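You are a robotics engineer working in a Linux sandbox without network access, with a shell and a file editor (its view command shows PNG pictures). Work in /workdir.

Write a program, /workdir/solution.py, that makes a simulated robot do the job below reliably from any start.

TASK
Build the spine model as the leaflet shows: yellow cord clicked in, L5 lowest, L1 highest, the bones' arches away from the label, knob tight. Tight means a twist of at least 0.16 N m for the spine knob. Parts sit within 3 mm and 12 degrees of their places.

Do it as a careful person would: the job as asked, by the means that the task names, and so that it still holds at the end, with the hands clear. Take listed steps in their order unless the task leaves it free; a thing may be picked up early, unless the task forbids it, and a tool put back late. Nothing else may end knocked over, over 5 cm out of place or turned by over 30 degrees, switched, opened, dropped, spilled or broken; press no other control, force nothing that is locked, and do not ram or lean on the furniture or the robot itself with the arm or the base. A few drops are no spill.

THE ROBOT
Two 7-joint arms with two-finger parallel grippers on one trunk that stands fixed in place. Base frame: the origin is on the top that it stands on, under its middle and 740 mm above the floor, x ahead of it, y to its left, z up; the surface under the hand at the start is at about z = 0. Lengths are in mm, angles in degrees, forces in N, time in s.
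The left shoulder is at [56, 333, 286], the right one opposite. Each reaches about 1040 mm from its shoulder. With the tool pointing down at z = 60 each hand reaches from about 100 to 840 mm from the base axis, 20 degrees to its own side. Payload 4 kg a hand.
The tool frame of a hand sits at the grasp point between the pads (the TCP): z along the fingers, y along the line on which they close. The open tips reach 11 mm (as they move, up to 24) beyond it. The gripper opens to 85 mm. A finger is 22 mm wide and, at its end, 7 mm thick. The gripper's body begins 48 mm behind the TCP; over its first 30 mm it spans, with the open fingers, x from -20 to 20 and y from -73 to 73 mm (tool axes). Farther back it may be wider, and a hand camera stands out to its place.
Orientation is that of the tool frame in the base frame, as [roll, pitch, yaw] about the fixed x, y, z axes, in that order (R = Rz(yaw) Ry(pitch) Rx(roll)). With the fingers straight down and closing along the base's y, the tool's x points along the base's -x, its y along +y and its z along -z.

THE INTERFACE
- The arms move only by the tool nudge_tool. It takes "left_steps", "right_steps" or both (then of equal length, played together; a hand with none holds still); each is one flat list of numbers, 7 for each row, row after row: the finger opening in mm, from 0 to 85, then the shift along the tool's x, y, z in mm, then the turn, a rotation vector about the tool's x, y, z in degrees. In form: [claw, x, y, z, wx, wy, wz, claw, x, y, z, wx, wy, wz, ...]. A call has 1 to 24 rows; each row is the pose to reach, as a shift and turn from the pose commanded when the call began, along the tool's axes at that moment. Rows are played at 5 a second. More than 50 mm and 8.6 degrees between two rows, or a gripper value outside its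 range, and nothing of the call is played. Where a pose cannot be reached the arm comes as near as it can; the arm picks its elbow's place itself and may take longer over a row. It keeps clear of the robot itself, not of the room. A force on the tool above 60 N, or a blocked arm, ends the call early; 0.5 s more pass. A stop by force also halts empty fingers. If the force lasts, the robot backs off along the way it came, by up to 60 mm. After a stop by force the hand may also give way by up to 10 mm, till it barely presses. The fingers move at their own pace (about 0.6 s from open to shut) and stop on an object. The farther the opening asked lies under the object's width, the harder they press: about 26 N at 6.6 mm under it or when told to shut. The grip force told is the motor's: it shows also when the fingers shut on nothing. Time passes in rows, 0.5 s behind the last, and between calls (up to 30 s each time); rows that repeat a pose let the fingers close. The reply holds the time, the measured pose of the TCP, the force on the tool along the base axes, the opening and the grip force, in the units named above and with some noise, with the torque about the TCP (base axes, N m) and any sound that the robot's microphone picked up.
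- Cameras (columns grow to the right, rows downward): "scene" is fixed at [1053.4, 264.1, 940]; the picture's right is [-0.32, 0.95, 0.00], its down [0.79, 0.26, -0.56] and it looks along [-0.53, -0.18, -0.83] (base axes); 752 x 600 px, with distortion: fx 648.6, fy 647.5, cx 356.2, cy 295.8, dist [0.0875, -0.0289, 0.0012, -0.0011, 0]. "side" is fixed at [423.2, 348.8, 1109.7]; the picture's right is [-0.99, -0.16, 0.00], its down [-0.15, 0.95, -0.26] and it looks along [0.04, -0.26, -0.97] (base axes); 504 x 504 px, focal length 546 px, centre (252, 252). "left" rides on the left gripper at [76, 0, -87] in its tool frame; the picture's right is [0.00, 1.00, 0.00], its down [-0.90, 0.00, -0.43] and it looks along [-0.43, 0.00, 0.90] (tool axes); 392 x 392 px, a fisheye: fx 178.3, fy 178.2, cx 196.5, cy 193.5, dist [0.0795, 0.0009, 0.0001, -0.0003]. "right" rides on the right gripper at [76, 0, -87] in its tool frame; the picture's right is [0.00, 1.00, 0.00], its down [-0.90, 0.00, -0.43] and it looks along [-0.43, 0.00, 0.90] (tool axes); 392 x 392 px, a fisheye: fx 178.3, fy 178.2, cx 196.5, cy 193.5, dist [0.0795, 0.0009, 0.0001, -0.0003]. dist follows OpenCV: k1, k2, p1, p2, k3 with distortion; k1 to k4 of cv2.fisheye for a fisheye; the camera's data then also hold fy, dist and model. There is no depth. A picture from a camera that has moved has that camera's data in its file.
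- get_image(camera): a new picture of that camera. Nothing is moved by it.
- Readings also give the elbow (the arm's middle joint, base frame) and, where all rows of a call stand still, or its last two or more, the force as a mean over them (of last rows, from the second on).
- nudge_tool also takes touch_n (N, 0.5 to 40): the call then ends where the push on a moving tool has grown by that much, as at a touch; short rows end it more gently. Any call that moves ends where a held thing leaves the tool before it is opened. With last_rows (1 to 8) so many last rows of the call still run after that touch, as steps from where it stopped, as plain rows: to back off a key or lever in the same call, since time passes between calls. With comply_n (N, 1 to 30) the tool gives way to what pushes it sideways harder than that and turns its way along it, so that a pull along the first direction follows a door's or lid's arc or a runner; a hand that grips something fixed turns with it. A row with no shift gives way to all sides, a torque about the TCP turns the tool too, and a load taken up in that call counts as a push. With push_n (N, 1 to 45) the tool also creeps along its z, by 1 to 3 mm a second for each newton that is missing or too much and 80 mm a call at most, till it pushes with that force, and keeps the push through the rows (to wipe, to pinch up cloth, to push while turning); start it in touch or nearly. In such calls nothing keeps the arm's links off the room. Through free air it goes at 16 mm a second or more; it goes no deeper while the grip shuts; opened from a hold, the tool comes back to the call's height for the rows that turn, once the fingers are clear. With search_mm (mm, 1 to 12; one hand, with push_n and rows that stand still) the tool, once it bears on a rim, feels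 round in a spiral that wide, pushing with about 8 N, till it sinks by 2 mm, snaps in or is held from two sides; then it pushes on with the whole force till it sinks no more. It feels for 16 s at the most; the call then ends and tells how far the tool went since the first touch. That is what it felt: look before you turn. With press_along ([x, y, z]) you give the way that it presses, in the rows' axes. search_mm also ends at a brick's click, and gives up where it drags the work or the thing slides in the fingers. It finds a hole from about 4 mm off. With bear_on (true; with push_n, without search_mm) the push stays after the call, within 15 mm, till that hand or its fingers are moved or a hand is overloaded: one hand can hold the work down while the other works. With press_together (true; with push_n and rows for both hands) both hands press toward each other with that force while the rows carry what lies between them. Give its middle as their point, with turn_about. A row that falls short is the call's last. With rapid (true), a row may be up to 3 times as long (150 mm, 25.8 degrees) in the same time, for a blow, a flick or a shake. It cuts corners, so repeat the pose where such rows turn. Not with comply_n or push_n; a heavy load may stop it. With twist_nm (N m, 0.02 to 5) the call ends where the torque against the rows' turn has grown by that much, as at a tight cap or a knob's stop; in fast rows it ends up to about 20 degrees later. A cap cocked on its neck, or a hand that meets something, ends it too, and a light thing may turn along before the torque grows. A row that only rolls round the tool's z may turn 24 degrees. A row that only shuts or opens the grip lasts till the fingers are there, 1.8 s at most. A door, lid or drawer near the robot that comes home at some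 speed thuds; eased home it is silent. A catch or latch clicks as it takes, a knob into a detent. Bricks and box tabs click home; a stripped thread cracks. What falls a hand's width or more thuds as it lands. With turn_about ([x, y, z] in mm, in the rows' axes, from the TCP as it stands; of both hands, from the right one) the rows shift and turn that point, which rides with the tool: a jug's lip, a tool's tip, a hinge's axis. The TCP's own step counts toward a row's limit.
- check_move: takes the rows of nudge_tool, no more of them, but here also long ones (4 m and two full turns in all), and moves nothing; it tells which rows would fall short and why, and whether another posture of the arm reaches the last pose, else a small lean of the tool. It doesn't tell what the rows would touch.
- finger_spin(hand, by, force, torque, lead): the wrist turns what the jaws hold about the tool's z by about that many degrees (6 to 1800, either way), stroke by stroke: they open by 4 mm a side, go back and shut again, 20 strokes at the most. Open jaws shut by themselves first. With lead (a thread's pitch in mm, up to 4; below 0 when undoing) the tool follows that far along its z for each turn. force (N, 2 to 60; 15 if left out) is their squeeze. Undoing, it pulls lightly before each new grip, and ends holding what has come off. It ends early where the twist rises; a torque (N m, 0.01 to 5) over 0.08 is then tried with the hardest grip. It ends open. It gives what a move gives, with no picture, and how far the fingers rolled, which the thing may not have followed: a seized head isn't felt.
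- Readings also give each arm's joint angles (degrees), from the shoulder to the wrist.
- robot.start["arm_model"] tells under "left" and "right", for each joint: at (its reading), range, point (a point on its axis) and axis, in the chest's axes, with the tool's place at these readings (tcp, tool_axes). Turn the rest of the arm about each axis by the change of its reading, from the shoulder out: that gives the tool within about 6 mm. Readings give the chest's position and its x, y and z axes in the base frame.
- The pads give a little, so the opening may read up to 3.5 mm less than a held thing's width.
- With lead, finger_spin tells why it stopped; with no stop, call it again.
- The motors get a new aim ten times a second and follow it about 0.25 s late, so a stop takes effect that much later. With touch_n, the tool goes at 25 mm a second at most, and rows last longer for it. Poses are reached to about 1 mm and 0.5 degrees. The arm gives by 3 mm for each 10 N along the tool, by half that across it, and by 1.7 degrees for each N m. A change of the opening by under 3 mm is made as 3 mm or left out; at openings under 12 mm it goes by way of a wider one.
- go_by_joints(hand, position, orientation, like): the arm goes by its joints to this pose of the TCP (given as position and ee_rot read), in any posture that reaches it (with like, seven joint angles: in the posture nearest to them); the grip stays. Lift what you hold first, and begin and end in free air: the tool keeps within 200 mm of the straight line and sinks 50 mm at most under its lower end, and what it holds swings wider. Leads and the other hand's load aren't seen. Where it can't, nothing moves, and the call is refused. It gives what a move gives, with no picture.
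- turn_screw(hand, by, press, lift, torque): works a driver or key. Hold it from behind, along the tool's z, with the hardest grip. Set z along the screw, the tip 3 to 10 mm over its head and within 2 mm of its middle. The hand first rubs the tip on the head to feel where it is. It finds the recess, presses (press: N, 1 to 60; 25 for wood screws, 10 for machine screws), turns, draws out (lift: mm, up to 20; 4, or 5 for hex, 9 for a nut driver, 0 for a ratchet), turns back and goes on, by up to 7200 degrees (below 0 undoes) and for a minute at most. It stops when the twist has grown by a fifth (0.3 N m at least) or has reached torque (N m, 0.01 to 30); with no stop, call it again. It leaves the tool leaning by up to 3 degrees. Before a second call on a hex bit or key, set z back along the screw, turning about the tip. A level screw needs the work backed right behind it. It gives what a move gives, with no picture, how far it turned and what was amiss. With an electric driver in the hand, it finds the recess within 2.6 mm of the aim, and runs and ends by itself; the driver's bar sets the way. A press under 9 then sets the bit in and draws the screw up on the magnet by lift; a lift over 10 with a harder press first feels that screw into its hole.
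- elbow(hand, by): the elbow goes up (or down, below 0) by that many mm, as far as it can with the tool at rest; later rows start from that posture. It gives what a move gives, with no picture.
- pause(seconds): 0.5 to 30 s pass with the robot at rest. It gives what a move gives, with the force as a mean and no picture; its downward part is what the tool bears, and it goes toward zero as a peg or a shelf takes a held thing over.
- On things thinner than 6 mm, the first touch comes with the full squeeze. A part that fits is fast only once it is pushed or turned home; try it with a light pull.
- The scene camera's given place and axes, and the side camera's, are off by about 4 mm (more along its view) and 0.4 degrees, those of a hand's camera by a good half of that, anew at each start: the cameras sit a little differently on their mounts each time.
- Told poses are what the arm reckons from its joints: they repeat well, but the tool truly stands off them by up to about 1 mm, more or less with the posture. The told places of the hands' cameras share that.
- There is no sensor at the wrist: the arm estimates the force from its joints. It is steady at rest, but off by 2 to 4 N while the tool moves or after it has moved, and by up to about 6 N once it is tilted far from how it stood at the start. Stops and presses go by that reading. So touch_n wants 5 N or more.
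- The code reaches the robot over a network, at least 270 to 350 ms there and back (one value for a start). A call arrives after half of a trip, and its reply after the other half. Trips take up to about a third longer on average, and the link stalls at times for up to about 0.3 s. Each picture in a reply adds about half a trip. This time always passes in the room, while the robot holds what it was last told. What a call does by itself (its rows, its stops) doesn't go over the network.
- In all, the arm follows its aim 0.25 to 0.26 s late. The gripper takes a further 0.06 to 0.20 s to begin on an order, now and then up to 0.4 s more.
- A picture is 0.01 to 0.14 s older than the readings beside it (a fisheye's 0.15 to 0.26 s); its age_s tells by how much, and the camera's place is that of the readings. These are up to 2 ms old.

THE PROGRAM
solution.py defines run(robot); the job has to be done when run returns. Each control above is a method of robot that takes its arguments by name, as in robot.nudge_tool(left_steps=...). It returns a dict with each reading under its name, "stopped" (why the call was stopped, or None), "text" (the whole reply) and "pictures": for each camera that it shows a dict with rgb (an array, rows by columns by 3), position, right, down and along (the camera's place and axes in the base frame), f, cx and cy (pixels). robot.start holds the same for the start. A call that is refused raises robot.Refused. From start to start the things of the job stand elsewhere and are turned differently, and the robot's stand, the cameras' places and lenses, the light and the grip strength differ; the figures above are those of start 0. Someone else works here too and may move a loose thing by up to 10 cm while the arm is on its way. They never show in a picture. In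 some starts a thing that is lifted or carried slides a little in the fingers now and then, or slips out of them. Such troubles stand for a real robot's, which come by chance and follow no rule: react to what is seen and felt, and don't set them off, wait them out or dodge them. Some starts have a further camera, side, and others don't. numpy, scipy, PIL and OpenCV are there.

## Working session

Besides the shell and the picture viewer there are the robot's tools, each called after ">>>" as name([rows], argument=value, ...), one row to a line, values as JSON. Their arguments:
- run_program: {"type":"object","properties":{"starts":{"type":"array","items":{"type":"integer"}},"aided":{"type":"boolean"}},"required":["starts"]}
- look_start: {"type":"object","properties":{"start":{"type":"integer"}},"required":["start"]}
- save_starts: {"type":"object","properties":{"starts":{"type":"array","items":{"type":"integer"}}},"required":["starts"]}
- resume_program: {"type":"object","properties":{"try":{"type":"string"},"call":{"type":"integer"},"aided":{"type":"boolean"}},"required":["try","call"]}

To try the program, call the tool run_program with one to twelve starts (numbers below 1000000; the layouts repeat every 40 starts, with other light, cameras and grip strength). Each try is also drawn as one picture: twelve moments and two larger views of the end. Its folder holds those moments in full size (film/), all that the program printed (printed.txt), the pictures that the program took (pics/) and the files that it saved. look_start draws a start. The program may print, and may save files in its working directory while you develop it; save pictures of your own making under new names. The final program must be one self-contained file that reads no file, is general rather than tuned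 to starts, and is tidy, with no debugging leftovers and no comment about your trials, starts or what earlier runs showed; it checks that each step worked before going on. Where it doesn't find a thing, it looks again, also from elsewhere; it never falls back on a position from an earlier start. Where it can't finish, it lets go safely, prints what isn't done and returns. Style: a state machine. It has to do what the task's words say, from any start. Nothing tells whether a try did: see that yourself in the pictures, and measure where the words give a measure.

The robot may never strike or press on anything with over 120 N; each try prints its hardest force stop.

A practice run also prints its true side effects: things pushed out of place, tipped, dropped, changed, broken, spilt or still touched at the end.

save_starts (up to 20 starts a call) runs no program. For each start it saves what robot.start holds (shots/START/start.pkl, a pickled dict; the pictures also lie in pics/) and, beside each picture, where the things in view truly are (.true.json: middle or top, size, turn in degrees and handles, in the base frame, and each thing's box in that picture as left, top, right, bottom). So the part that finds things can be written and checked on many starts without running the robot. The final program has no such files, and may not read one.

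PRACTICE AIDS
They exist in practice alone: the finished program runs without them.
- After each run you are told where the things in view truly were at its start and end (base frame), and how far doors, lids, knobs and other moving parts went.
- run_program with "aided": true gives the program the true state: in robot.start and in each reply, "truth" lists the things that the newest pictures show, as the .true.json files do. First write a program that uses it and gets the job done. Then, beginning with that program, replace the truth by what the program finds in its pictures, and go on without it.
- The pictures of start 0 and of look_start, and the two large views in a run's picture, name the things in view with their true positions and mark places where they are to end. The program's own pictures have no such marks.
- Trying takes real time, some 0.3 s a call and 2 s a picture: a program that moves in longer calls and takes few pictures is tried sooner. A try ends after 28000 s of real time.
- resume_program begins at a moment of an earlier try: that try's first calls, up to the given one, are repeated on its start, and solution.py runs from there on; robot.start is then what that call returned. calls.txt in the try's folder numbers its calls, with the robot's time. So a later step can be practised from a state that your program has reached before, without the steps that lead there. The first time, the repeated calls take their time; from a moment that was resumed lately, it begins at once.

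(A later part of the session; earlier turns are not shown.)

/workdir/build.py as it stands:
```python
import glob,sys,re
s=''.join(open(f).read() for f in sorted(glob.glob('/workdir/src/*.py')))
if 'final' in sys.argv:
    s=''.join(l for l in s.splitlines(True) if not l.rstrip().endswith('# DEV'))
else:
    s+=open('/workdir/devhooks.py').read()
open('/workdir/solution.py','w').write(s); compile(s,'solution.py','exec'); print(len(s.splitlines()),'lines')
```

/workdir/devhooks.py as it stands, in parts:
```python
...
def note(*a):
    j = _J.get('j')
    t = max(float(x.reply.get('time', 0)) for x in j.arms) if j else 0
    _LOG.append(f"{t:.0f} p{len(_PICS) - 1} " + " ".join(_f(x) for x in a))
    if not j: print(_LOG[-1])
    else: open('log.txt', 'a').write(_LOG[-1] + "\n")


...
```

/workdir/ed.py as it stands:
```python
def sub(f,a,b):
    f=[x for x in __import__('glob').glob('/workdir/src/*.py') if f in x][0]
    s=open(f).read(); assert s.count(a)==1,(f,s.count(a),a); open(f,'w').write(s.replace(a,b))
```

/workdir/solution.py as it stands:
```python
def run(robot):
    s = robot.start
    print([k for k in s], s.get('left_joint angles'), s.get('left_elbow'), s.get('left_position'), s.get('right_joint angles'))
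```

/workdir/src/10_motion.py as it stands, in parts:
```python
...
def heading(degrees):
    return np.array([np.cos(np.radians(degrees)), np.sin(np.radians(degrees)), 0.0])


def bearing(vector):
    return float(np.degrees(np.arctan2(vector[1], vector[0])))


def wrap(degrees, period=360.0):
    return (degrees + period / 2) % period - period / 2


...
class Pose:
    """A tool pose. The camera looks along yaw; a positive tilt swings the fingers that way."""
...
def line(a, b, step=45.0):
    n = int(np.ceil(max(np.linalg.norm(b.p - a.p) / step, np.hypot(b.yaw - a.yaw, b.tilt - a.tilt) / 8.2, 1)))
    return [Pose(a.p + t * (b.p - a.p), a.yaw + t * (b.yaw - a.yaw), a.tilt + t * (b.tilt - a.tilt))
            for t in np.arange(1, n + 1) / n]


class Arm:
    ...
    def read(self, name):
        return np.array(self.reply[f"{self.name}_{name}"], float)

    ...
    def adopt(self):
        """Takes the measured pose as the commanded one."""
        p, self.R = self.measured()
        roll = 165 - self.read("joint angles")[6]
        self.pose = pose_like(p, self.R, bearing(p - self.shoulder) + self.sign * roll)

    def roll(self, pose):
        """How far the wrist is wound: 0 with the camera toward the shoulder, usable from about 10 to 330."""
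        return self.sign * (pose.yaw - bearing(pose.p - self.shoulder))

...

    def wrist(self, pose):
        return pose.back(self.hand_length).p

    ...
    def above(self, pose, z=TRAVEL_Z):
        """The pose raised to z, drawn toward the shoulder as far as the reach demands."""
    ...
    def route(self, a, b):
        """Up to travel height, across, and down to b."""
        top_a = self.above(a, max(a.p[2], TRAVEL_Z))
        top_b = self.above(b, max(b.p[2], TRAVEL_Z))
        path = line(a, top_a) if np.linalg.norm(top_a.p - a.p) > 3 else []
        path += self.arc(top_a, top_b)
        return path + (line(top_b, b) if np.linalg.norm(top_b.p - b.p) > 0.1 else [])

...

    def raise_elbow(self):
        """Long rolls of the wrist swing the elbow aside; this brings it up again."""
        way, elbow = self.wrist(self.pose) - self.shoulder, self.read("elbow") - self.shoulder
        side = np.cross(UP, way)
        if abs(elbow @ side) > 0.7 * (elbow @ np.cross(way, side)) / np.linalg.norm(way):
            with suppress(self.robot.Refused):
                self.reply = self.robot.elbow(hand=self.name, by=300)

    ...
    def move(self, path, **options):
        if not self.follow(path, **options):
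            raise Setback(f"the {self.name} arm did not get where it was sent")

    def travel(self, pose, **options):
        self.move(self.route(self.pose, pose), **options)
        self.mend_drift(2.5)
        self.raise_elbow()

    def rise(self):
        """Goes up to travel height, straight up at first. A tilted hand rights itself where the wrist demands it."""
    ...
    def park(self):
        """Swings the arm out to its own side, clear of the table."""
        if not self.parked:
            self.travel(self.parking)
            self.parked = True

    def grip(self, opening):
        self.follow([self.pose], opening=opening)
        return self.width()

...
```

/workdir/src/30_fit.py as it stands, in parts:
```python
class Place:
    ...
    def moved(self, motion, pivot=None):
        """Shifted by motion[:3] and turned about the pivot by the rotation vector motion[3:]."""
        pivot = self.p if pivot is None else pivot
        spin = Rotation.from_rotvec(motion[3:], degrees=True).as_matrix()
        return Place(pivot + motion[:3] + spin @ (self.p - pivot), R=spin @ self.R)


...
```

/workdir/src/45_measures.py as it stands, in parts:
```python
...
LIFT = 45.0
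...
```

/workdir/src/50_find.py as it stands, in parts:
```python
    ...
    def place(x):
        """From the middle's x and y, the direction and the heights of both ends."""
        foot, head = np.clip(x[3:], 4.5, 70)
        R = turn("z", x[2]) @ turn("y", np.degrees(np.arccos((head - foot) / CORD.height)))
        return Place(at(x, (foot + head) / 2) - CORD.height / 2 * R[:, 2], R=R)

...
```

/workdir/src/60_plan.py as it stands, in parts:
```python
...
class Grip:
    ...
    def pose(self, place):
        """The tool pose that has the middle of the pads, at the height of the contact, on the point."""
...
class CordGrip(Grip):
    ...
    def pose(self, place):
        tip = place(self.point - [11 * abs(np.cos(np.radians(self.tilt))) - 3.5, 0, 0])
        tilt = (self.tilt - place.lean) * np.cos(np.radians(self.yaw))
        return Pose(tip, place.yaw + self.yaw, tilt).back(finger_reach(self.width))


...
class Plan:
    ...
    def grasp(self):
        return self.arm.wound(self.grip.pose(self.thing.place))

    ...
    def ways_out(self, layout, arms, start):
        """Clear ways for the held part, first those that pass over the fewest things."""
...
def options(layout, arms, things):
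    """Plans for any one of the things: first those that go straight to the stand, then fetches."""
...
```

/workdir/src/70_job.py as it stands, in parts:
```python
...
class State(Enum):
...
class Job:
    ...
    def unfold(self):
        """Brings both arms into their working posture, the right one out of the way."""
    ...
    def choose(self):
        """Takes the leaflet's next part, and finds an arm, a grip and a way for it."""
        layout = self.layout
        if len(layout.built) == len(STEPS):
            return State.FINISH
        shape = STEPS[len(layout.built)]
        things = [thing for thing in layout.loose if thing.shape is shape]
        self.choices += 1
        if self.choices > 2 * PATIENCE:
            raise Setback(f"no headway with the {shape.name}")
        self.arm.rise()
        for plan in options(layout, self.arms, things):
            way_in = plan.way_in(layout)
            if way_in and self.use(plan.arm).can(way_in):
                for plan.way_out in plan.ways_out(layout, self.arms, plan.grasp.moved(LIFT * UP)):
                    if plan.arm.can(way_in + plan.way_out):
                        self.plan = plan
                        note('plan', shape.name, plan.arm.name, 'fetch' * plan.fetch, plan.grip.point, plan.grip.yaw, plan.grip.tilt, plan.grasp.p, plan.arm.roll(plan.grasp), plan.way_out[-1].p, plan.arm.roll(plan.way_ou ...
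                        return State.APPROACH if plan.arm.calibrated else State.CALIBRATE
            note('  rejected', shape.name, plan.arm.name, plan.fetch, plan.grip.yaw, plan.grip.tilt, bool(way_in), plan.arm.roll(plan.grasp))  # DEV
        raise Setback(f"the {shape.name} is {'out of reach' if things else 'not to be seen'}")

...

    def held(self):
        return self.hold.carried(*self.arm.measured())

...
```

```bash
cd /workdir; python - <<'E'
from ed import sub
sub('motion', '''    def raise_elbow(self):''', '''    def untwist(self):
        """Close to the shoulder the upper arm can tip over backward and stay so; this rights it."""
        if abs(wrap(self.read("joint angles")[0] + self.sign * bearing(self.pose.p - self.shoulder))) > 100:
            note('UNTWIST', self.name, self.pose.p, self.read("joint angles"))  # DEV
            self.move(self.route(self.pose, self.ready(self.pose)))
            self.unfold(self.pose)
            note('  untwisted', self.pose.p, self.read("joint angles"))  # DEV

    def raise_elbow(self):''')
sub('motion', '''    def wrist(self, pose):''', '''    def ready(self, pose):
        """A high pose at an easy distance, in the direction of the given one and with the wrist wound like it."""
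        way = self.sign * np.clip(self.sign * bearing(pose.p - self.shoulder), -50, 60)
        return Pose(at(self.shoulder, HIGH_Z) + 470 * heading(way), way + self.sign * self.roll(pose))

    def wrist(self, pose):''')
sub('job', '''        self.arm.rise()
        for plan in options(layout, self.arms, things):
            way_in = plan.way_in(layout)
            if way_in and self.use(plan.arm).can(way_in):
                for plan.way_out in plan.ways_out(layout, self.arms, plan.grasp.moved(LIFT * UP)):
                    if plan.arm.can(way_in + plan.way_out):
                        self.plan = plan
                        note('plan', shape.name, plan.arm.name, 'fetch' * plan.fetch, plan.grip.point, plan.grip.yaw, plan.grip.tilt, plan.grasp.p, plan.arm.roll(plan.grasp), plan.way_out[-1].p, plan.arm.roll(plan.way_out[-1]), sum(q.p[2] > 290 for q in plan.way_out), len(plan.way_out))  # DEV
                        return State.APPROACH if plan.arm.calibrated else State.CALIBRATE
            note('  rejected', shape.name, plan.arm.name, plan.fetch, plan.grip.yaw, plan.grip.tilt, bool(way_in), plan.arm.roll(plan.grasp))  # DEV
''', '''        self.arm.rise()
        self.arm.untwist()
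        for plan in options(layout, self.arms, things):
            if self.has_way(plan):
                self.plan = plan
                note('plan', shape.name, plan.arm.name, 'fetch' * plan.fetch, plan.grip.point, plan.grip.yaw, plan.grip.tilt, plan.grasp.p, plan.arm.roll(plan.grasp), plan.way_out[-1].p, plan.arm.roll(plan.way_out[-1]), sum(q.p[2] > 290 for q in plan.way_out), len(plan.way_out), plan.arm.read("joint angles"))  # DEV
                return State.APPROACH if plan.arm.calibrated else State.CALIBRATE
            note('  rejected', shape.name, plan.arm.name, plan.fetch, plan.grip.yaw, plan.grip.tilt, plan.arm.roll(plan.grasp))  # DEV
''')
sub('job', '''    def held(self):''', '''    def has_way(self, plan):
        """Whether the arm can follow a clear way to the part and on with it. The plan keeps the way on."""
        arm, way_in = plan.arm, plan.way_in(self.layout)
        if way_in and self.use(arm).can(way_in):
            for plan.way_out in plan.ways_out(self.layout, self.arms, plan.grasp.moved(LIFT * UP)):
                if arm.can(way_in + plan.way_out):
                    return True
        elif way_in and arm.parked:
            note('UNPARK', arm.name)  # DEV
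            arm.travel(arm.ready(plan.grasp))
            arm.unfold(arm.pose)
            return self.has_way(plan)
        return False

    def held(self):''')
sub('job', '''        self.arm.rise()
        self.arm.park()
        return State.END''', '''        self.arm.rise()
        self.arm.untwist()
        self.arm.park()
        return State.END''')
E
python build.py; cat src/20_picture.py src/30_fit.py src/40_shapes.py src/45_measures.py
```

```text
1863 lines


def ramp(values, none, full):
    return np.clip((values - none) / (full - none), 0, 1)


class Picture:
    """A hand camera's picture, with its lens, its corrected mount and colours relative to the table."""

    def __init__(self, data, mount, opening=85.0):
        self.data, self.opening = data, opening
        self.rgb = np.asarray(data["rgb"], np.float32)
        self.focal = np.array([data["f"], data.get("fy", data["f"])])
        self.centre = np.array([data["cx"], data["cy"]])
        self.remount(mount)
        pixels = np.dstack(np.meshgrid(np.arange(self.rgb.shape[1]), np.arange(self.rgb.shape[0])))
        du, dv = np.moveaxis(pixels - self.centre, 2, 0)
        past_fingers = (dv < 5 + 0.2 * opening) | ((np.abs(du) < 0.66 * opening) & (dv < 1.2 * opening))
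        self.clear = ndimage.binary_erosion(self.rgb.max(2) > 6, iterations=3) & past_fingers
        rays = self.rays(pixels)
        ground = self.position - rays * (self.position[2] / np.minimum(rays[..., 2:], -0.05))
        on_table = self.clear & (np.abs(ground[..., 0] - 520) < 520) & (np.abs(ground[..., 1]) < 340)
        smooth = cv2.GaussianBlur(self.rgb, (0, 0), 0.6)
        log = np.log(smooth + 6)
        colour = np.dstack([log[..., 0] - log[..., 1], log[..., 2] - log[..., 1], log[..., 1]])
        sample = colour[on_table if on_table.sum() > 500 else self.clear]
        warmth = sample[:, 0] - sample[:, 1]
        table = np.median(sample[warmth > np.percentile(warmth, 90) - 0.2], axis=0)
        self.brightness = float(np.exp(table[2]))
        self.red, self.blue, light = np.moveaxis(colour - table, 2, 0).astype(np.float32)
        cool = self.blue - self.red
        bright = ramp(light, 0.0, np.clip(0.6 * np.log(261 / self.brightness), 0.05, 0.2))
        clipped_blue = ramp(smooth[..., 2], 225, 245) * ramp(smooth[..., 2] - smooth[..., 0], 8, 24)
        self.looks = {
            "wood": ramp(cool, 0.3, 0.15) * ramp(cool, -0.3, -0.18),
            "pale": ramp(cool, 0.12, 0.28) * bright,
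            "blue": np.maximum(ramp(cool, 0.38, 0.56), clipped_blue) * bright,
            "dark": ramp(cool, 0.12, 0.26) * ramp(light, 0.22, 0.02),
            "cream": ramp(cool, 0.45, 0.35) * ramp(light, -0.05, 0.2),
            "brass": ramp(cool, 0.35, 0.15),
            "yellow": ramp(self.blue, -0.12, -0.3),
            "dull": ramp(light, 0.3, 0.0),
        }

    def remount(self, mount):
        axes = np.array([self.data["right"], self.data["down"], self.data["along"]]).T
        self.position = self.data["position"] + axes @ mount[:3]
        self.axes = axes @ Rotation.from_rotvec(mount[3:], degrees=True).as_matrix()

    def bend(self, angle):
        k = self.data["dist"]
        a2 = angle * angle
        return angle * (1 + a2 * (k[0] + a2 * (k[1] + a2 * (k[2] + a2 * k[3]))))

    def project(self, points):
        d = (points - self.position) @ self.axes
        r = np.hypot(d[..., 0], d[..., 1]) + 1e-9
        return self.centre + self.focal * d[..., :2] * (self.bend(np.arctan2(r, d[..., 2])) / r)[..., None]

    def rays(self, pixels):
        d = (np.asarray(pixels, float) - self.centre) / self.focal
        r = np.hypot(d[..., 0], d[..., 1]) + 1e-9
        angles = np.linspace(0, 1.6, 400)
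        angle = np.interp(r, self.bend(angles), angles)
        return np.concatenate([d * (np.sin(angle) / r)[..., None], np.cos(angle)[..., None]], -1) @ self.axes.T

    def sample(self, image, points):
        uv = self.project(points)
        return ndimage.map_coordinates(image, [uv[..., 1], uv[..., 0]], order=1)

    def sees(self, points):
        return self.sample(self.clear.astype(np.float32), points) > 0.99

    def steepness(self, point):
        """1 for a point straight under the camera, 0 for one level with it."""
        d = self.position - point
        return float(d[2] / np.linalg.norm(d))


class Place:
    """Where a part is: the foot of its hole and its orientation."""

    def __init__(self, p, yaw=0.0, R=None):
        self.p = np.array(p, float)
        self.R = turn("z", yaw) if R is None else R
        self.yaw = bearing(self.R[:, 0] - np.cross(UP, self.R[:, 1]))
        self.lean = float(np.degrees(np.arccos(np.clip(self.R[2, 2], -1, 1))))

    def __call__(self, local):
        return self.p + np.asarray(local, float) @ self.R.T

    def within(self, p, R):
        """This place in the frame (p, R)."""
        return Place((self.p - p) @ R, R=R.T @ self.R)

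    def carried(self, p, R):
        """This place, given in the frame (p, R), in the base frame."""
        return Place(p + R @ self.p, R=R @ self.R)

    def moved(self, motion, pivot=None):
        """Shifted by motion[:3] and turned about the pivot by the rotation vector motion[3:]."""
        pivot = self.p if pivot is None else pivot
        spin = Rotation.from_rotvec(motion[3:], degrees=True).as_matrix()
        return Place(pivot + motion[:3] + spin @ (self.p - pivot), R=spin @ self.R)


ON_TABLE = np.eye(6)[[0, 1, 5]] * [[4.0], [4.0], [5.0]]
AS_GRIPPED = np.diag([2.0, 0.8, 0.01, 0.01, 0.01, 3.0])
AS_SLID = np.diag([3.0, 0.8, 3.0, 0.3, 6.0, 3.0])
AS_SWUNG = np.diag([0.5, 0.8, 0.01, 0.5, 4.0, 0.01])


def find_edges(picture, image, points, normals, tangents, reach):
    """Looks along each normal for the place where the image falls most steeply."""
    start = picture.project(points)
    along = picture.project(points + 0.3 * tangents) - start
    across = np.stack([along[:, 1], -along[:, 0]], 1)
    across /= np.linalg.norm(across, axis=1, keepdims=True) + 1e-9
    outward = picture.project(points + 0.3 * normals) - start
    across *= np.where((across * outward).sum(1) < 0, -1, 1)[:, None]
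    steps = np.arange(-reach - 1.5, reach + 1.51, 0.25)
    uv = start[:, None] + steps[:, None] * across[:, None]
    profile = ndimage.map_coordinates(image, [uv[..., 1], uv[..., 0]], order=1, mode="nearest")
    fall = np.maximum(-4 * ndimage.gaussian_filter1d(profile, 1.5, axis=1, order=1, mode="nearest"), 0)
    best = np.argmax(fall * np.exp(-0.5 * (steps / reach) ** 2) * (np.abs(steps) <= reach), axis=1)
    strength = fall[np.arange(len(best)), best]
    near = np.abs(steps - steps[best][:, None]) <= 1.5
    mass = near * np.maximum(fall - 0.55 * strength[:, None], 0) + 1e-9
    offset = (mass * steps).sum(1) / mass.sum(1)
    return start + offset[:, None] * across, across, strength


class Fit:
    """Moves a shape until its outline lies on a picture's edges.

    Each of the freedoms is a motion of the size that is to be expected.
    share tells how much of the outline ends up on an edge."""

    def __init__(self, picture, shape, place, freedoms=ON_TABLE, reaches=(3.5, 2.5, 1.5), pivot=None):
        self.picture = picture
        image, held = shape.image(picture), pivot is not None
        x = np.zeros(len(freedoms) + 1)

        def misses(y):
            return self.misses(place.moved(y[:-1] @ freedoms, pivot), 0.1 * y[-1])

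        for reach in reaches:
            now = place.moved(x[:-1] @ freedoms, pivot)
            self.local, normals, tangents = shape.outline(now.R.T @ (picture.position - now.p), held)
            self.edge, self.across, strength = find_edges(picture, image, now(self.local), normals @ now.R.T,
                                                          tangents @ now.R.T, reach)
            points = now(self.local)
            shown = shape.off_pads(picture, points) if held else shape.shown(picture, points, normals @ now.R.T)
            firm = shown * np.clip(strength / (0.08 * picture.brightness) - 0.25, 0, 1)
            for _ in range(3):
                miss = misses(x)
                slope = np.stack([(misses(x + 0.01 * e) - miss) / 0.01 for e in np.eye(len(x))], 1)
                self.weight = firm / (1 + (miss / (0.3 * reach)) ** 2)
                x -= np.linalg.solve(slope.T @ (self.weight[:, None] * slope) + 0.2 * np.eye(len(x)),
                                     slope.T @ (self.weight * miss) + 0.2 * x)
        self.place, self.swell = place.moved(x[:-1] @ freedoms, pivot), 0.1 * x[-1]
        self.share = float(np.sum((np.abs(misses(x)) < 0.7) & (firm > 0.2)) / (shown.sum() if held else len(shown)))

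    def misses(self, place, swell):
        return ((self.picture.project(place(self.local)) - self.edge) * self.across).sum(1) + swell


def agree(groups, mount=None):
    """One place on the table for each group of fits; given a camera mount, that is solved for too."""
    def misses(x):
        rows = [x[:6] / [3, 3, 3, 0.4, 0.4, 0.4] * 0.5, 0.1 * x[6:]]
        for fits, y in zip(groups, x[6:].reshape(-1, 4)):
            place = fits[0].place.moved(y[:3] @ ON_TABLE)
            for fit in fits:
                if mount is not None:
                    fit.picture.remount(x[:6])
                rows.append(np.sqrt(fit.weight) * fit.misses(place, y[3]))
        return np.concatenate(rows)

    x = np.zeros(6 + 4 * len(groups))
    x[:6] = 0 if mount is None else mount
    x = least_squares(misses, x, loss="soft_l1", f_scale=0.4, diff_step=None, max_nfev=25).x
    scatter = float(np.median(np.abs(misses(x)[len(x):])))
    return [fits[0].place.moved(y[:3] @ ON_TABLE) for fits, y in zip(groups, x[6:].reshape(-1, 4))], x[:6], scatter


def oval(width, depth, z=0.0, y=0.0, power=2.4, count=16):
    """Points and outward normals of a level, rounded oval."""
    t = (np.arange(count) + 0.5) * 2 * np.pi / count
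    half = np.array([width, depth]) / 2
    xy = half * d / (np.abs(d) ** power).sum(1, keepdims=True) ** (1 / power)
    normal = np.sign(xy) * np.abs(xy / half) ** (power - 1) / half
    normal /= np.linalg.norm(normal, axis=1, keepdims=True)
    return np.c_[xy + [0, y], np.full(count, z)], np.c_[normal, np.zeros(count)]


def ring(*args, **options):
    return oval(*args, **options)[0]


def circle(diameter, z=0.0, count=16):
    return ring(diameter, diameter, z, power=2, count=count)


def oblong(width, depth, z, y=0.0, count=7):
    """Points and outward normals on the sides of a level rectangle."""
    rows = []
    for side in (-1, 1):
        rows += [(t * width, y + side * depth / 2, z, 0, side, 0) for t in np.linspace(-0.35, 0.35, count)]
        rows += [(side * width / 2, y + t * depth, z, side, 0, 0) for t in np.linspace(-0.25, 0.25, 5)]
    return np.array(rows, float)[:, :3], np.array(rows, float)[:, 3:]


def mirrored(*points):
    return np.array([(side * x, y, z) for x, y, z in points for side in (-1, 1)], float)


def column(low, high):
    return np.arange(low, high + 1, 7.0)[:, None] * UP


def silhouette(eye, upper, lower):
    """The outermost points of two level ovals as seen from the eye, and which of them face away from it."""
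    flat = [eye + (points - eye) * eye[2] / (eye[2] - points[:, 2:]) for points, _ in (upper, lower)]
    outer = ((flat[0] - flat[1]) * upper[1]).sum(1, keepdims=True) > 0
    points, normals = np.where(outer, upper[0], lower[0]), np.where(outer, upper[1], lower[1])
    return points, normals, ((eye - points) * normals).sum(1) < 0.08 * eye[2]


class Shape:
    """A kind of thing. Its origin is under its hole and its local +y is its back.

    probes: (look, weight, points) by which it is known; around: points of the table beside it;
    solid: points that the hand has to keep clear of; period: the turn after which it looks the same."""

    period = 360.0
    middle = np.zeros(3)

    def image(self, picture):
        return picture.rgb[..., 2]

    def shown(self, picture, points, normals):
        return picture.sees(points)

    def off_pads(self, picture, points):
        """Which points of a held outline lie clear of the pads, whose shade shifts the edge."""
        return np.abs((points - picture.data["position"]) @ picture.data["right"]) < 0.41 * picture.opening

    def hole(self):
        points, normals = oblong(10.6, 7.6, self.height)
        return points, -normals

    def outline(self, eye, held):
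        points, normals = (np.concatenate(side) for side in zip(*self.edges(eye, held)))
        return points, normals, np.cross(UP, normals)


class Disc(Shape):
    name, height, radius, period = "disc", 9.0, 25.0, 180.0
    probes = [("blue", 1.0, ring(35, 21, 9))]
    around = ring(60, 44)
    solid = np.r_[ring(49, 33, 9, count=24), ring(25, 16, 9, count=8)]

    def edges(self, eye, held):
        points, normals, far = silhouette(eye, *(oval(48.8, 32.7, z, power=2.45, count=48) for z in (9, 0)))
        return [(points[far | held], normals[far | held]), self.hole()]


class Vertebra(Shape):
    height, radius = 24.0, 48.0
    middle = np.array([0.0, 25.0, 0.0])
    around = np.r_[np.roll(ring(68, 48), -7, axis=0)[:10],
                   mirrored((35, 15, 0), (33, 44, 0), (22, 56, 0), (14, 66, 0))]
    arch = np.r_[mirrored((13, 22, 20), (13, 30, 20), (7, 40, 20), (22, 27, 20), (18, 38, 26)),
                 [[0, 46, 18], [0, 52, 18]]]
    probes = [("pale", 1.0, ring(34, 22, 24, count=12)), ("pale", 1.2, arch),
              ("dull", 0.3, np.array([[0.0, 27.0, 20.0]]))]

    def __init__(self, level, span, tip_colour):
        self.name, self.tip_colour = f"L{level}", np.array(tip_colour)
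        self.width, self.depth = 41.1 + 2.9 * level, 31.0 + level
        self.tips = np.r_[mirrored((span - 5, 30, 20)), [[0, 63, 14]]]
        self.solid = np.r_[ring(self.width, self.depth, 24, count=24), ring(25, 16, 24, count=8), self.arch + 3 * UP,
                           mirrored((span, 31, 22), (span - 7, 30, 22), (28, 28, 22), (4, 60, 20)), [[0, 68, 18]]]

    def edges(self, eye, held):
        points, normals, far = silhouette(eye, *(oval(self.width, self.depth, z, power=2.35, count=48)
                                                 for z in (24, 0)))
        front, canal = points[:, 1] < 0.25 * self.depth, np.abs(points[:, 0]) < 7
        free = (front & (far | held)) | (canal & far)
        return [(points[free], normals[free]), self.hole()]


class Sacrum(Shape):
    name, height, radius = "sacrum", 36.0, 45.0
    middle = np.array([0.0, 11.0, 0.0])
    socket = np.array([0.0, 28.0, 36.0])
    probes = [("pale", 1.0, np.r_[ring(72, 46, 36, 11, count=20), mirrored((18, 11, 36))]),
              ("pale", 0.2, np.array([[0.0, -8.0, 36.0], [0.0, 19.0, 36.0]])),
              ("dull", 0.2, np.array([[0.0, 0.0, 36.0], [0.0, 29.0, 36.0]]))]
    around = ring(104, 72, 0, 11)
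    solid = np.r_[ring(89, 56, 33, 11, count=32), ring(45, 28, 36, 11, count=10)]

    def edges(self, eye, held):
        points, normals, far = silhouette(eye, oval(80, 55.4, 36, 11.2, 2.5, 48), oval(89, 55.4, 30.5, 11.2, 2.5, 48))
        rim, outward = oval(12, 12, power=2, count=20)
        return [(points[far], normals[far]), self.hole(), (rim + self.socket, -outward)]


class Knob(Shape):
    name, height, radius, period = "knob", 15.0, 15.0, 0.0
    probes = [("dark", 1.0, circle(20, 15, 12)), ("brass", 0.3, circle(7, 15, 6))]
    around = circle(42)
    solid = circle(30, 15)

    def image(self, picture):
        return picture.rgb[..., 0] + 0.5 * (picture.rgb[..., 1] - picture.rgb[..., 2])

    def edges(self, eye, held):
        points, normals, far = silhouette(eye, *(oval(29, 29, z, power=2, count=24) for z in (15, 0)))
        bore, outward = oval(6.3, 6.3, 15, power=2, count=10)
        return [oval(10.8, 10.8, 15, power=2, count=20), (bore, -outward), (points[far | held], -normals[far | held])]


class Stand(Shape):
    name, height, radius = "stand", 20.0, 62.0
    stud_top, shoulder = 242.0, 218.0
    probes = [("dark", 1.0, np.r_[circle(104, 20)[:10], circle(56, 20, 8)]),
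              ("cream", 0.5, mirrored((6, -43, 20), (14, -43, 20), (23, -43, 20)))]
    around = circle(142, 0, 24)
    solid = np.r_[circle(124, 20, 48), circle(95, 20, 24)]

    def image(self, picture):
        return 2 * (picture.rgb[..., 2] - picture.rgb[..., 0])

    def shown(self, picture, points, normals):
        inside = picture.sample(picture.looks["dark"], points - 9 * normals)
        outside = picture.sample(picture.looks["wood"], points + 9 * normals)
        return picture.sees(points) & (inside > 0.4) & (outside > 0.4)

    def edges(self, eye, held):
        return [silhouette(eye, *(oval(124, 124, z, power=2, count=72) for z in (20, 0)))[:2]]


class Label(Shape):
    face = np.array([(x, y, 20.0) for x in range(-24, 25, 8) for y in (-46, -40)])
    around = np.r_[mirrored((5, -54, 20), (14, -53, 20), (33, -42, 20), (8, -32, 20), (22, -32, 20))]

    def image(self, picture):
        return picture.rgb[..., 0]

    def edges(self, eye, held):
        return [oblong(56, 12, 20, -43, count=15)]


class Cord(Shape):
    name, height, radius, period, thickness = "cord", 179.0, 28.0, 0.0, 9.0
    probes = [("yellow", 1.0, column(40, 170))]
    solid = column(0, 179)
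    block = np.r_[circle(56, 31, 24), circle(30, 31, 8)]

    def image(self, picture):
        return 2 * (picture.rgb[..., 1] - picture.rgb[..., 2])

    def off_pads(self, picture, points):
        return points[:, 2] < points[:, 2].min() + 135

    def outline(self, eye, held):
        side = heading(bearing(eye) + 90)
        rows = [(z * UP + 4.5 * s * side, s * side, UP) for z in np.linspace(12 if held else 36, 150, 14)
                for s in (-1, 1)]
        for z, way in [(174.5, UP), (4.5, -UP)][:2 if held else 1]:
            view = (z * UP - eye) / np.linalg.norm(z * UP - eye)
            out = way - (way @ view) * view
            for angle in np.radians(np.linspace(-40, 40, 5)):
                normal = np.cos(angle) * out / np.linalg.norm(out) + np.sin(angle) * side
                rows.append((z * UP + 4.5 * normal, normal, np.cross(view, normal)))
        return tuple(np.array(rows).transpose(1, 0, 2))


DISC, SACRUM, KNOB, STAND, LABEL, CORD = Disc(), Sacrum(), Knob(), Stand(), Label(), Cord()
VERTEBRAE = [Vertebra(5, 44, (0.02, 0.45)), Vertebra(4, 42, (-0.22, 0.42)), Vertebra(3, 45, (-0.33, -0.06)),
             Vertebra(2, 41, (0.04, -0.14)), Vertebra(1, 37, (0.25, 0.11))]
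STEPS = [SACRUM, CORD] + [part for vertebra in VERTEBRAE for part in (DISC, vertebra)] + [DISC, KNOB]
LEAFLET = np.array([(x, share * depth, share * 265) for x in np.linspace(-210, 210, 22) for share in np.linspace(0, 1, 16)
                    for depth in ((134, 193) if abs(x) > 205 else (134,))]
                   + [(x, y, z) for x in (-210, 210) for y in range(20, 194, 20) for z in range(0, min(2 * y, 265), 20)])

HOVER = 45.0
LIFT = 45.0
OVER_STUD = STAND.stud_top + 13
SOCKET_TOP = STAND.height + SACRUM.height
CORD_SEAT = 44.0
CORD_IN_BLOCK = 6.0
TABLE_SIDE = 365.0
RAISED_SLACK = 6.0
KNOB_START = 236.2


class Thing:
    def __init__(self, shape, place):
        self.shape, self.place = shape, place

    @property
    def fallen(self):
        return self.place.lean > 45

    @property
    def raised(self):
        return self.shape is not CORD and self.place.p[2] > 1

    @property
    def middle(self):
        return self.shape.height / 2 * UP if self.fallen else self.shape.middle

    def centre(self):
        return self.place(self.middle)

    def laid(self, spot, yaw):
        """Its place once it is set down with its middle on the spot."""
        R = turn("z", yaw) @ turn("y", 90 if self.fallen else 0)
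        return Place(at(spot, CORD.thickness / 2 if self.fallen else 0) - R @ self.middle, R=R)

    def solid(self, margin):
        return padded(self.place(self.shape.solid), margin)
```

```bash
cd /workdir; cat src/50_find.py; cat build.py
```

```text
CELL = 4.0
TABLE = np.stack(np.broadcast_arrays(np.arange(-40, 1120, CELL)[:, None], np.arange(-380, 381, CELL), 0.0), -1)


def likeness(picture, shape, spots, yaws):
    """How much each spot and turn looks like the shape, from 0 to 1."""
    turns = np.array([turn("z", yaw) for yaw in yaws])

    def seen(image, local):
        return picture.sample(image, spots[:, None, None] + np.einsum("tij,nj->tni", turns, local - shape.middle))

    inside = sum(share * seen(picture.looks[look], points).mean(-1) for look, share, points in shape.probes)
    ground = 1 - picture.looks[shape.probes[0][0]] if spots[0, 2] else picture.looks["wood"]
    beside = np.maximum(seen(ground, shape.around), seen(ground, shape.around + shape.height * UP)).mean(-1)
    return (inside / sum(probe[1] for probe in shape.probes) * beside) ** 1.5


def match(pictures, shape, centre, span):
    """How much the best place near the centre, and at its height, looks like the shape, and that place."""
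    yaws = np.arange(0, max(shape.period, 1), 15.0)
    for step in (span / 3, span / 9):
        grid = np.arange(-3, 3.1) * step
        spots = np.array([centre + [x, y, 0] for x in grid for y in grid])
        scores = np.mean([likeness(picture, shape, spots, yaws) for picture in pictures], axis=0)
        best = yaws[np.argmax(scores.max(0))]
        turned = wrap(yaws - best, max(shape.period, 1))
        top = np.maximum(scores - scores.max() + 0.04, 0) * (np.abs(turned) < 40)
        centre, yaw = at(top.sum(1) @ spots / top.sum(), centre[2]), best + top.sum(0) @ turned / top.sum()
        yaws = yaw + (np.arange(-12, 12.1, 3) if shape.period else np.zeros(1))
    return float(scores.max()), Place(centre - turn("z", yaw) @ shape.middle, yaw)


def shows(picture, shape, spot):
    points = at(spot, shape.height) + circle(2 * shape.radius)
    return picture.steepness(at(spot, 0)) > 0.58 and picture.sees(points).mean() > 0.9


def views_of(pictures, shape, spot):
    """The pictures that show the spot, the steepest view first."""
    return sorted((picture for picture in pictures if shows(picture, shape, spot)),
                  key=lambda picture: -picture.steepness(at(spot, 0)))


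def measure(picture, thing, span=9.0):
    """The fit of a thing's outline near its known place, or None where it is not there."""
    shape = thing.shape
    if shape is STAND:
        fit = Fit(picture, STAND, thing.place, ON_TABLE[:2], (5, 3, 1.5))
    elif shape is CORD:
        fit = Fit(picture, CORD, thing.place, ON_TABLE if thing.fallen else ON_TABLE[:2], (6, 3, 1.5))
    else:
        score, place = match([picture], shape, thing.centre(), span)
        if score < 0.35:
            return None
        fit = Fit(picture, shape, place)
    return fit if fit.share > 0.3 else None


def find_blobs(pictures, shape, z):
    """Spots at that height where any of the pictures shows a patch of about the shape's colour and size."""
    spots, sigma, points = [], shape.radius / CELL / 2, TABLE + (z + shape.height) * UP
    for picture in pictures:
        chart = picture.sample(picture.looks[shape.probes[0][0]], points) * picture.sees(points)
        blobs = ndimage.gaussian_filter(chart, sigma) - ndimage.gaussian_filter(chart, 2.2 * sigma)
        for spot in points[(blobs == ndimage.maximum_filter(blobs, int(3 * sigma))) & (blobs > 0.12)]:
            if shows(picture, shape, spot) and all(apart(spot, other) > 10 for other in spots):
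                spots.append(at(spot, z))
    return spots


def find_all(pictures, shape):
    """Every place on the table that may hold the shape, as (likeness, place), the likeliest first."""
    matches = []
    for spot in find_blobs(pictures, shape, 0):
        pair = [match([picture], shape, spot, 8 + shape.radius / 4) for picture in views_of(pictures, shape, spot)[:2]]
        score, place = max(pair, key=lambda m: m[0])
        matches.append((0.75 * score + 0.25 * min(m[0] for m in pair), place))
    found = []
    for score, place in sorted(matches, key=lambda m: -m[0]):
        if all(apart(place(shape.middle), other(shape.middle)) > shape.radius for _, other in found):
            found.append((score, place))
    return found


def find_raised(pictures, shape, spot):
    """Places near the spot at which the shape lies on top of something, as (likeness, place)."""
    found = []
    for seed in find_blobs(pictures, shape, 16):
        views = views_of(pictures, shape, seed)[:4]
        if apart(seed, spot) < 130 and len(views) > 1:
            heights = np.arange(-10.0, 45, 4)
            scores = np.array([match(views, shape, at(seed, z), 8 + shape.radius / 4)[0] for z in heights])
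            top = np.maximum(scores - scores.max() + 0.05, 0)
            found.append(match(views, shape, at(seed, top @ heights / top.sum()), 8 + shape.radius / 4))
    return [(score, place.moved([0, 0, RAISED_SLACK / 2, 0, 0, 0])) for score, place in found if place.p[2] > 5]


def colour_misfit(picture, shape, place):
    """How far the colour of a vertebra's three tips is from that of the shape."""
    points = place(shape.tips[:, None] + np.r_[circle(5, count=6), circle(10, count=8)])
    colours = np.stack([picture.sample(picture.red, points), picture.sample(picture.blue, points)], -1)
    plain = np.array([-0.08, 0.12])
    way = (shape.tip_colour - plain) / np.linalg.norm(shape.tip_colour - plain)
    along = (colours - plain) @ way
    aside = np.abs((colours - plain) @ [-way[1], way[0]])
    return -float(np.sort(along - 2 * aside, axis=1)[:, -3:].mean())


def find_upright_cord(pictures, spots, z, yaw=0.0):
    """How much the likeliest of the spots looks like the cord standing with its foot at z, and that place."""
    def score(spots):
        total, count = 0.0, 0.0
        shaft, over = spots[:, None] + column(z + 36, z + 172)[::2], spots[:, None] + column(z + 194, z + 208)
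        for picture in pictures:
            total += (picture.sample(picture.looks["yellow"], shaft) * picture.sees(shaft)).mean(-1)
            total -= 0.3 * picture.sample(picture.looks["yellow"], over).mean(-1)
            count += picture.sees(shaft).mean(-1)
        return total / np.maximum(count, 0.8 * min(len(pictures), 2))

    spots = spots[np.argmax(score(spots))] + np.array([(x, y, 0) for x in range(-6, 7) for y in range(-6, 7)])
    scores = score(spots)
    return float(scores.max()), Place(at(spots[scores > scores.max() - 0.05].mean(0), z), yaw)


def find_fallen_cord(pictures, spot):
    """How much the likeliest place looks like the cord lying on the table or across something, and that place.

    Its foot is the end nearer to the spot where it was dropped."""
    def place(x):
        """From the middle's x and y, the direction and the heights of both ends."""
        foot, head = np.clip(x[3:], 4.5, 70)
        R = turn("z", x[2]) @ turn("y", np.degrees(np.arccos((head - foot) / CORD.height)))
        return Place(at(x, (foot + head) / 2) - CORD.height / 2 * R[:, 2], R=R)

    def score(x):
        shaft = place(x)(np.linspace(2, CORD.height - 2, 40)[:, None] * UP)
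        return np.mean([picture.sample(image, shaft).mean() for picture, image in zip(views, images)])

    patches, count = ndimage.label(ndimage.gaussian_filter(table_chart(pictures, "yellow"), 2) > 0.08)
    patch = TABLE[patches == 1 + np.argmax(np.bincount(patches.ravel(), minlength=2)[1:])]
    views = [p for p in pictures if count and p.steepness(patch.mean(0)) > 0.7 and p.sees(patch).mean() > 0.9]
    if len(views) < 2:
        return 0.0, None
    way = np.linalg.svd(patch - patch.mean(0), full_matrices=False)[2][0]
    x = np.r_[patch.mean(0)[:2], bearing(way if way @ (patch.mean(0) - spot) > 0 else -way), 10, 10]
    for blur in (5, 2, 1):
        images = [ndimage.gaussian_filter(ramp(picture.blue, -0.06, -0.2), blur) for picture in views]
        x[3:] = np.clip(x[3:], 4.5, 70)
        x = minimize(lambda x: -score(x), x, method="Nelder-Mead",
                     options={"initial_simplex": x + blur * np.r_[np.zeros((1, 5)), np.eye(5)]}).x
    x[3:] *= x[3:] > 10
    return float(score(x)), place(x)


def find_cord(pictures, stand, trouble):
    """The cord's place, or None. It stands in its block unless there has been trouble."""
    found = [find_upright_cord(pictures, TABLE.reshape(-1, 3), CORD_IN_BLOCK)]
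    if trouble is not None and found[0][0] < 0.8:
        found += [find_upright_cord(pictures, at(stand(SACRUM.socket), 0)[None], CORD_SEAT, stand.yaw + 270),
                  find_fallen_cord(pictures, trouble)]
    score, place = max(found, key=lambda entry: entry[0])
    note('cord scores', [f[0] for f in found], place.p, place.yaw, place.lean)  # DEV
    return place if score > 0.55 else None


def table_chart(pictures, look):
    """A look as the pictures show it on the table, steep views counting most."""
    total, weights = 0.0, 1e-3
    for picture in pictures:
        weight = picture.sees(TABLE) * (picture.position[2] / np.linalg.norm(TABLE - picture.position, axis=2)) ** 6
        total, weights = total + weight * picture.sample(picture.looks[look], TABLE), weights + weight
    return total / weights


def find_leaflet(pictures):
    """How well the leaflet's front edge shows on the table, and the place of its middle."""
    chart = (table_chart(pictures, "pale") - table_chart(pictures, "wood")).astype(np.float32)
    grid = np.arange(-60, 61) * CELL
    best = (-1.0, None)
    for yaw in np.arange(0, 360, 2.0):
        x, y = (np.add.outer(grid * axis[0], grid * axis[1]) for axis in turn("z", yaw).T[:2])
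        face = (np.abs(x) < 208) & (y > 2) & (y < 40)
        table = (np.abs(x) < 235) & (y > -22) & (y < 14) & ((np.abs(x) > 214) | (y < -2))
        scores = cv2.filter2D(chart, -1, (face / face.sum() - table / table.sum()) / 2, borderType=cv2.BORDER_CONSTANT)
        if scores.max() > best[0]:
            best = (float(scores.max()), Place(TABLE.reshape(-1, 3)[scores.argmax()], yaw))
    return best


def measure_stand(picture, place):
    """The stand's place near the given one, or None, and whether the label has confirmed it."""
    base = measure(picture, Thing(STAND, place))
    if base is None:
        return None, False
    label = Fit(picture, LABEL, base.place, np.r_[ON_TABLE[2:], [[*base.place.R[:, 1], 0, 0, 0]]])
    note('stand', base.place.p, base.share, label.place.p, label.place.yaw, label.share)  # DEV
    return (label.place, True) if label.share > 0.75 else (base.place, False)


def find_stand(pictures, known=None):
    """The stand's place, wherever it is and however it is turned, or None."""
    seeds = [place for score, place in find_all(pictures, STAND)[:2] if score > 0.25]
    for seed in [known] + seeds if known else seeds:
        for picture in views_of(pictures, STAND, seed.p):
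            place, _ = measure_stand(picture, seed)
            if place is not None:
                turned = max((Place(place.p, yaw) for yaw in range(0, 360, 3)), key=lambda q:
                             picture.sample(picture.looks["cream"], q(LABEL.face)).mean()
                             + picture.sample(picture.looks["dark"], q(LABEL.around)).mean())
                place, confirmed = measure_stand(picture, turned)
                if confirmed:
                    return place
    return None


def measure_hold(picture, shape, place, p, R):
    """The place of a held part in the tool frame (p, R). It counts as level unless it has plainly slid."""
    def fitted(freedoms, start):
        return Fit(picture, shape, start, np.c_[freedoms[:, :3] @ R.T, freedoms[:, 3:] @ R.T], (6, 4, 2.5, 1.5), pivot)

    pivot = p + 14 * R[:, 2]
    freedoms = {CORD: AS_SWUNG, KNOB: AS_GRIPPED}.get(shape, AS_SLID)
    fit = fitted(freedoms, place)
    if fit.share < 0.7:
        slides = product((-4, 0, 4), (-4, 0, 4), (-12, 0, 12)) if freedoms is AS_SLID else product((-5, 5), [0], [0])
        starts = [place.moved(np.r_[R @ [x, 0, z], tilt * R[:, 1]], pivot) for x, z, tilt in slides]
        fit = max([fit] + [fitted(freedoms, start) for start in starts], key=lambda fit: fit.share)
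    before, after = place.within(p, R), fit.place.within(p, R)
    tilt = Rotation.from_matrix(after.R @ before.R.T).as_rotvec(degrees=True)[1]
    note('held', shape.name, fit.share, after.p - before.p, Rotation.from_matrix(after.R @ before.R.T).as_rotvec(degrees=True))  # DEV
    sunk = abs(after.p[2] - before.p[2]) > 2.6 and shape is not DISC
    if freedoms is AS_SLID and abs(tilt) < (5.5 if shape is DISC else 2.6) and not sunk:
        fit = max(fitted(AS_GRIPPED, place), fit, key=lambda f: f.share - 0.2 * (f is fit))
    return fit.place.within(p, R)


def find_mount(pictures, things, mount):
    """The camera mount with which the pictures agree on where the things are. Corrects their places too."""
    for _ in range(2):
        fits = {thing: list(filter(None, (measure(picture, thing)
                                          for picture in views_of(pictures, thing.shape, thing.centre()))))
                for thing in things}
        things = sorted((thing for thing in things if len(fits[thing]) > 1), key=lambda thing: -len(fits[thing]))[:7]
        if not things:
            raise Setback("too little is in view to check the camera")
        places, mount, scatter = agree([fits[thing] for thing in things], mount)
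        for thing, place in zip(things, places):
            thing.place = Place(place.p, thing.place.yaw if thing.shape is STAND else place.yaw)
        for picture in pictures:
            picture.remount(mount)
    note('mount', mount, scatter, [(t.shape.name, len(fits[t])) for t in things])  # DEV
    if scatter > 0.5:
        raise Setback("the camera's pictures do not agree")
    return mount


def is_seated(picture, shape, place):
    """Whether the picture shows the part at its place on the stand."""
    look, _, points = shape.probes[0]
    image = picture.looks[look] * (1 - picture.looks["blue"] * (shape in VERTEBRAE))
    score = picture.sample(image, place(points)).mean()
    note('seated', shape.name, score, -colour_misfit(picture, shape, place) if shape in VERTEBRAE else '')  # DEV
    return score > 0.65 and colour_misfit(picture, shape, place) < 0 if shape in VERTEBRAE else score > 0.5


def find_parts(pictures, wanted, stand, ghosts, trouble):
    """The wanted parts, as far as the pictures show them.

    ghosts: spots where a near look has found nothing; trouble: a spot where the next part may lie on something."""
    kinds = [shape if shape not in VERTEBRAE else VERTEBRAE[2] for shape in wanted if shape is not CORD]
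    seen = [(score + 0.15 * (kind is SACRUM), Thing(kind, place)) for kind in set(kinds)
            for score, place in find_all(pictures, kind) if score > 0.42]
    if trouble is not None and wanted[0] is not CORD:
        seen += [(score + 0.3, Thing(kinds[0], place))
                 for score, place in find_raised(pictures, kinds[0], trouble) if score > 0.6]
    seen = [(score - 0.25 * sum(np.linalg.norm(thing.centre() - ghost) < 15 for ghost in ghosts), thing)
            for score, thing in seen]
    things = []
    for score, thing in sorted(seen, key=lambda entry: -entry[0]):
        free = all(apart(thing.centre(), other.centre()) > 0.7 * max(thing.shape.radius, other.shape.radius) + 8
                   for other in things) and apart(thing.centre(), stand.p) > (30 if thing.raised else STAND.radius)
        if thing.shape in kinds and free and score > 0.2 and abs(thing.centre()[1]) < TABLE_SIDE:
            kinds.remove(thing.shape)
            things.append(thing)
    bones, levels = [thing for thing in things if thing.shape in VERTEBRAE], [s for s in wanted if s in VERTEBRAE]
    misfits = [[np.mean([colour_misfit(picture, shape, bone.place)
                         for picture in views_of(pictures, shape, bone.centre())[:2]] or 0) for shape in levels]
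               for bone in bones]
    for bone, level in zip(*linear_sum_assignment(np.reshape(misfits, (len(bones), len(levels))))):
        bones[bone].shape = levels[level]
    cord = find_cord(pictures, stand, trouble) if CORD in wanted else None
    return things + [Thing(CORD, cord)] if cord else things
import glob,sys,re
s=''.join(open(f).read() for f in sorted(glob.glob('/workdir/src/*.py')))
if 'final' in sys.argv:
    s=''.join(l for l in s.splitlines(True) if not l.rstrip().endswith('# DEV'))
else:
    s+=open('/workdir/devhooks.py').read()
open('/workdir/solution.py','w').write(s); compile(s,'solution.py','exec'); print(len(s.splitlines()),'lines')
```

```bash
cd /workdir; python - <<'E'
from ed import sub
sub('motion', '''            self.move(self.route(self.pose, self.ready(self.pose)))
            self.unfold(self.pose)
''', '''            self.move(line(self.pose, self.above(self.pose, HIGH_Z)))
            self.unfold(self.ready(self.pose))
''')
sub('motion', '''            orientation=Rotation.from_matrix(pose.R).as_euler("xyz", degrees=True).tolist())
        self.adopt()''', '''            orientation=Rotation.from_matrix(pose.R).as_euler("xyz", degrees=True).tolist())
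        self.parked = False
        self.adopt()''')
sub('job', '''            arm.travel(arm.ready(plan.grasp))
            arm.unfold(arm.pose)
''', '''            arm.unfold(arm.ready(plan.grasp))
''')
sub('fit', 'self.place, self.swell = place.moved(x[:-1] @ freedoms, pivot), 0.1 * x[-1]', 'self.place = place.moved(x[:-1] @ freedoms, pivot)')
sub('fit', 'f_scale=0.4, diff_step=None, max_nfev=25', 'f_scale=0.4, max_nfev=25')
E
grep -n "swell" src/*.py; python build.py final; awk 'length>120{print FILENAME":"FNR": "length": "$0}' solution.py; python -m pyflakes solution.py 2>&1 | head; python - <<'E'
import ast,re,collections
s=open('/workdir/solution.py').read(); t=ast.parse(s)
names=set()
for n in ast.walk(t):
    if isinstance(n,(ast.FunctionDef,ast.ClassDef)): names.add(n.name)
    elif isinstance(n,ast.Name) and isinstance(n.ctx,ast.Store): names.add(n.id)
    elif isinstance(n,ast.Attribute) and isinstance(n.ctx,ast.Store): names.add(n.attr)
    elif isinstance(n,ast.alias): names.add(n.asname or n.name)
    elif isinstance(n,ast.arg): names.add(n.arg)
c=collections.Counter(re.findall(r'\w+',s))
print([n for n in names if c[n]<2])
for f in ast.walk(t):
    if isinstance(f,ast.FunctionDef):
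        st={n.id for n in ast.walk(f) if isinstance(n,ast.Name) and isinstance(n.ctx,ast.Store)}|{a.arg for a in f.args.args}
        ld={n.id for n in ast.walk(f) if isinstance(n,ast.Name) and isinstance(n.ctx,ast.Load)}
        u=st-ld-{'_','self'}
        if u: print(f.name,u)
E
```

```text
src/30_fit.py:87:    def misses(self, place, swell):
src/30_fit.py:88:        return ((self.picture.project(place(self.local)) - self.edge) * self.across).sum(1) + swell
1775 lines
solution.py:662: 122: LEAFLET = np.array([(x, share * depth, share * 265) for x in np.linspace(-210, 210, 22) for share in np.linspace(0, 1, 16)
solution.py:664: 121:                    + [(x, y, z) for x in (-210, 210) for y in range(20, 194, 20) for z in range(0, min(2 * y, 265), 20)])
solution.py:1306: 126:     plans.sort(key=lambda plan: plan.effort + np.interp(apart(plan.thing.centre(), layout.stand.p), [0, 200, 600], [0, 5, 8]))
solution.py:1331: 125: OFFSETS = [(0, 0), (0, 0), (0, 1), (0, -1), (1.8, 0), (-1.8, 0), (0, 2), (0, -2), (2, 1.3), (-2, -1.3), (2, -1.3), (-2, 1.3)]
solution.py:1439: 121:         poses = next((poses for poses in close_views(layout, arm) if arm.can(arm.route(arm.pose, poses[0]) + poses)), [])
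solution.py:1452: 128:         arm.mount = find_mount(pictures, [stand] + [t for t in layout.loose if t.shape is not CORD and not t.raised], arm.mount)
solution.py:1478: 128:         return State.PICK if clear and shift < 8 and abs(turned) < 10 and abs(plan.grasp.yaw - hover.yaw) < 20 else State.CHOOSE
solution.py:1765: 124:             if apart(centre, spot) < (330 if thing.shape in (STAND, CORD) else 200) and shows(picture, thing.shape, centre):
python3.13: No module named pyflakes
['survey', 'finish', 'choose', 'put_on_knob', 'plug_in', 'give_up', 'approach', 'calibrate', 'recover', 'thread', 'tighten', '__call__']
shown {'normals'}
edges {'held'}
edges {'held'}
edges {'eye', 'held'}
off_pads {'picture'}
```

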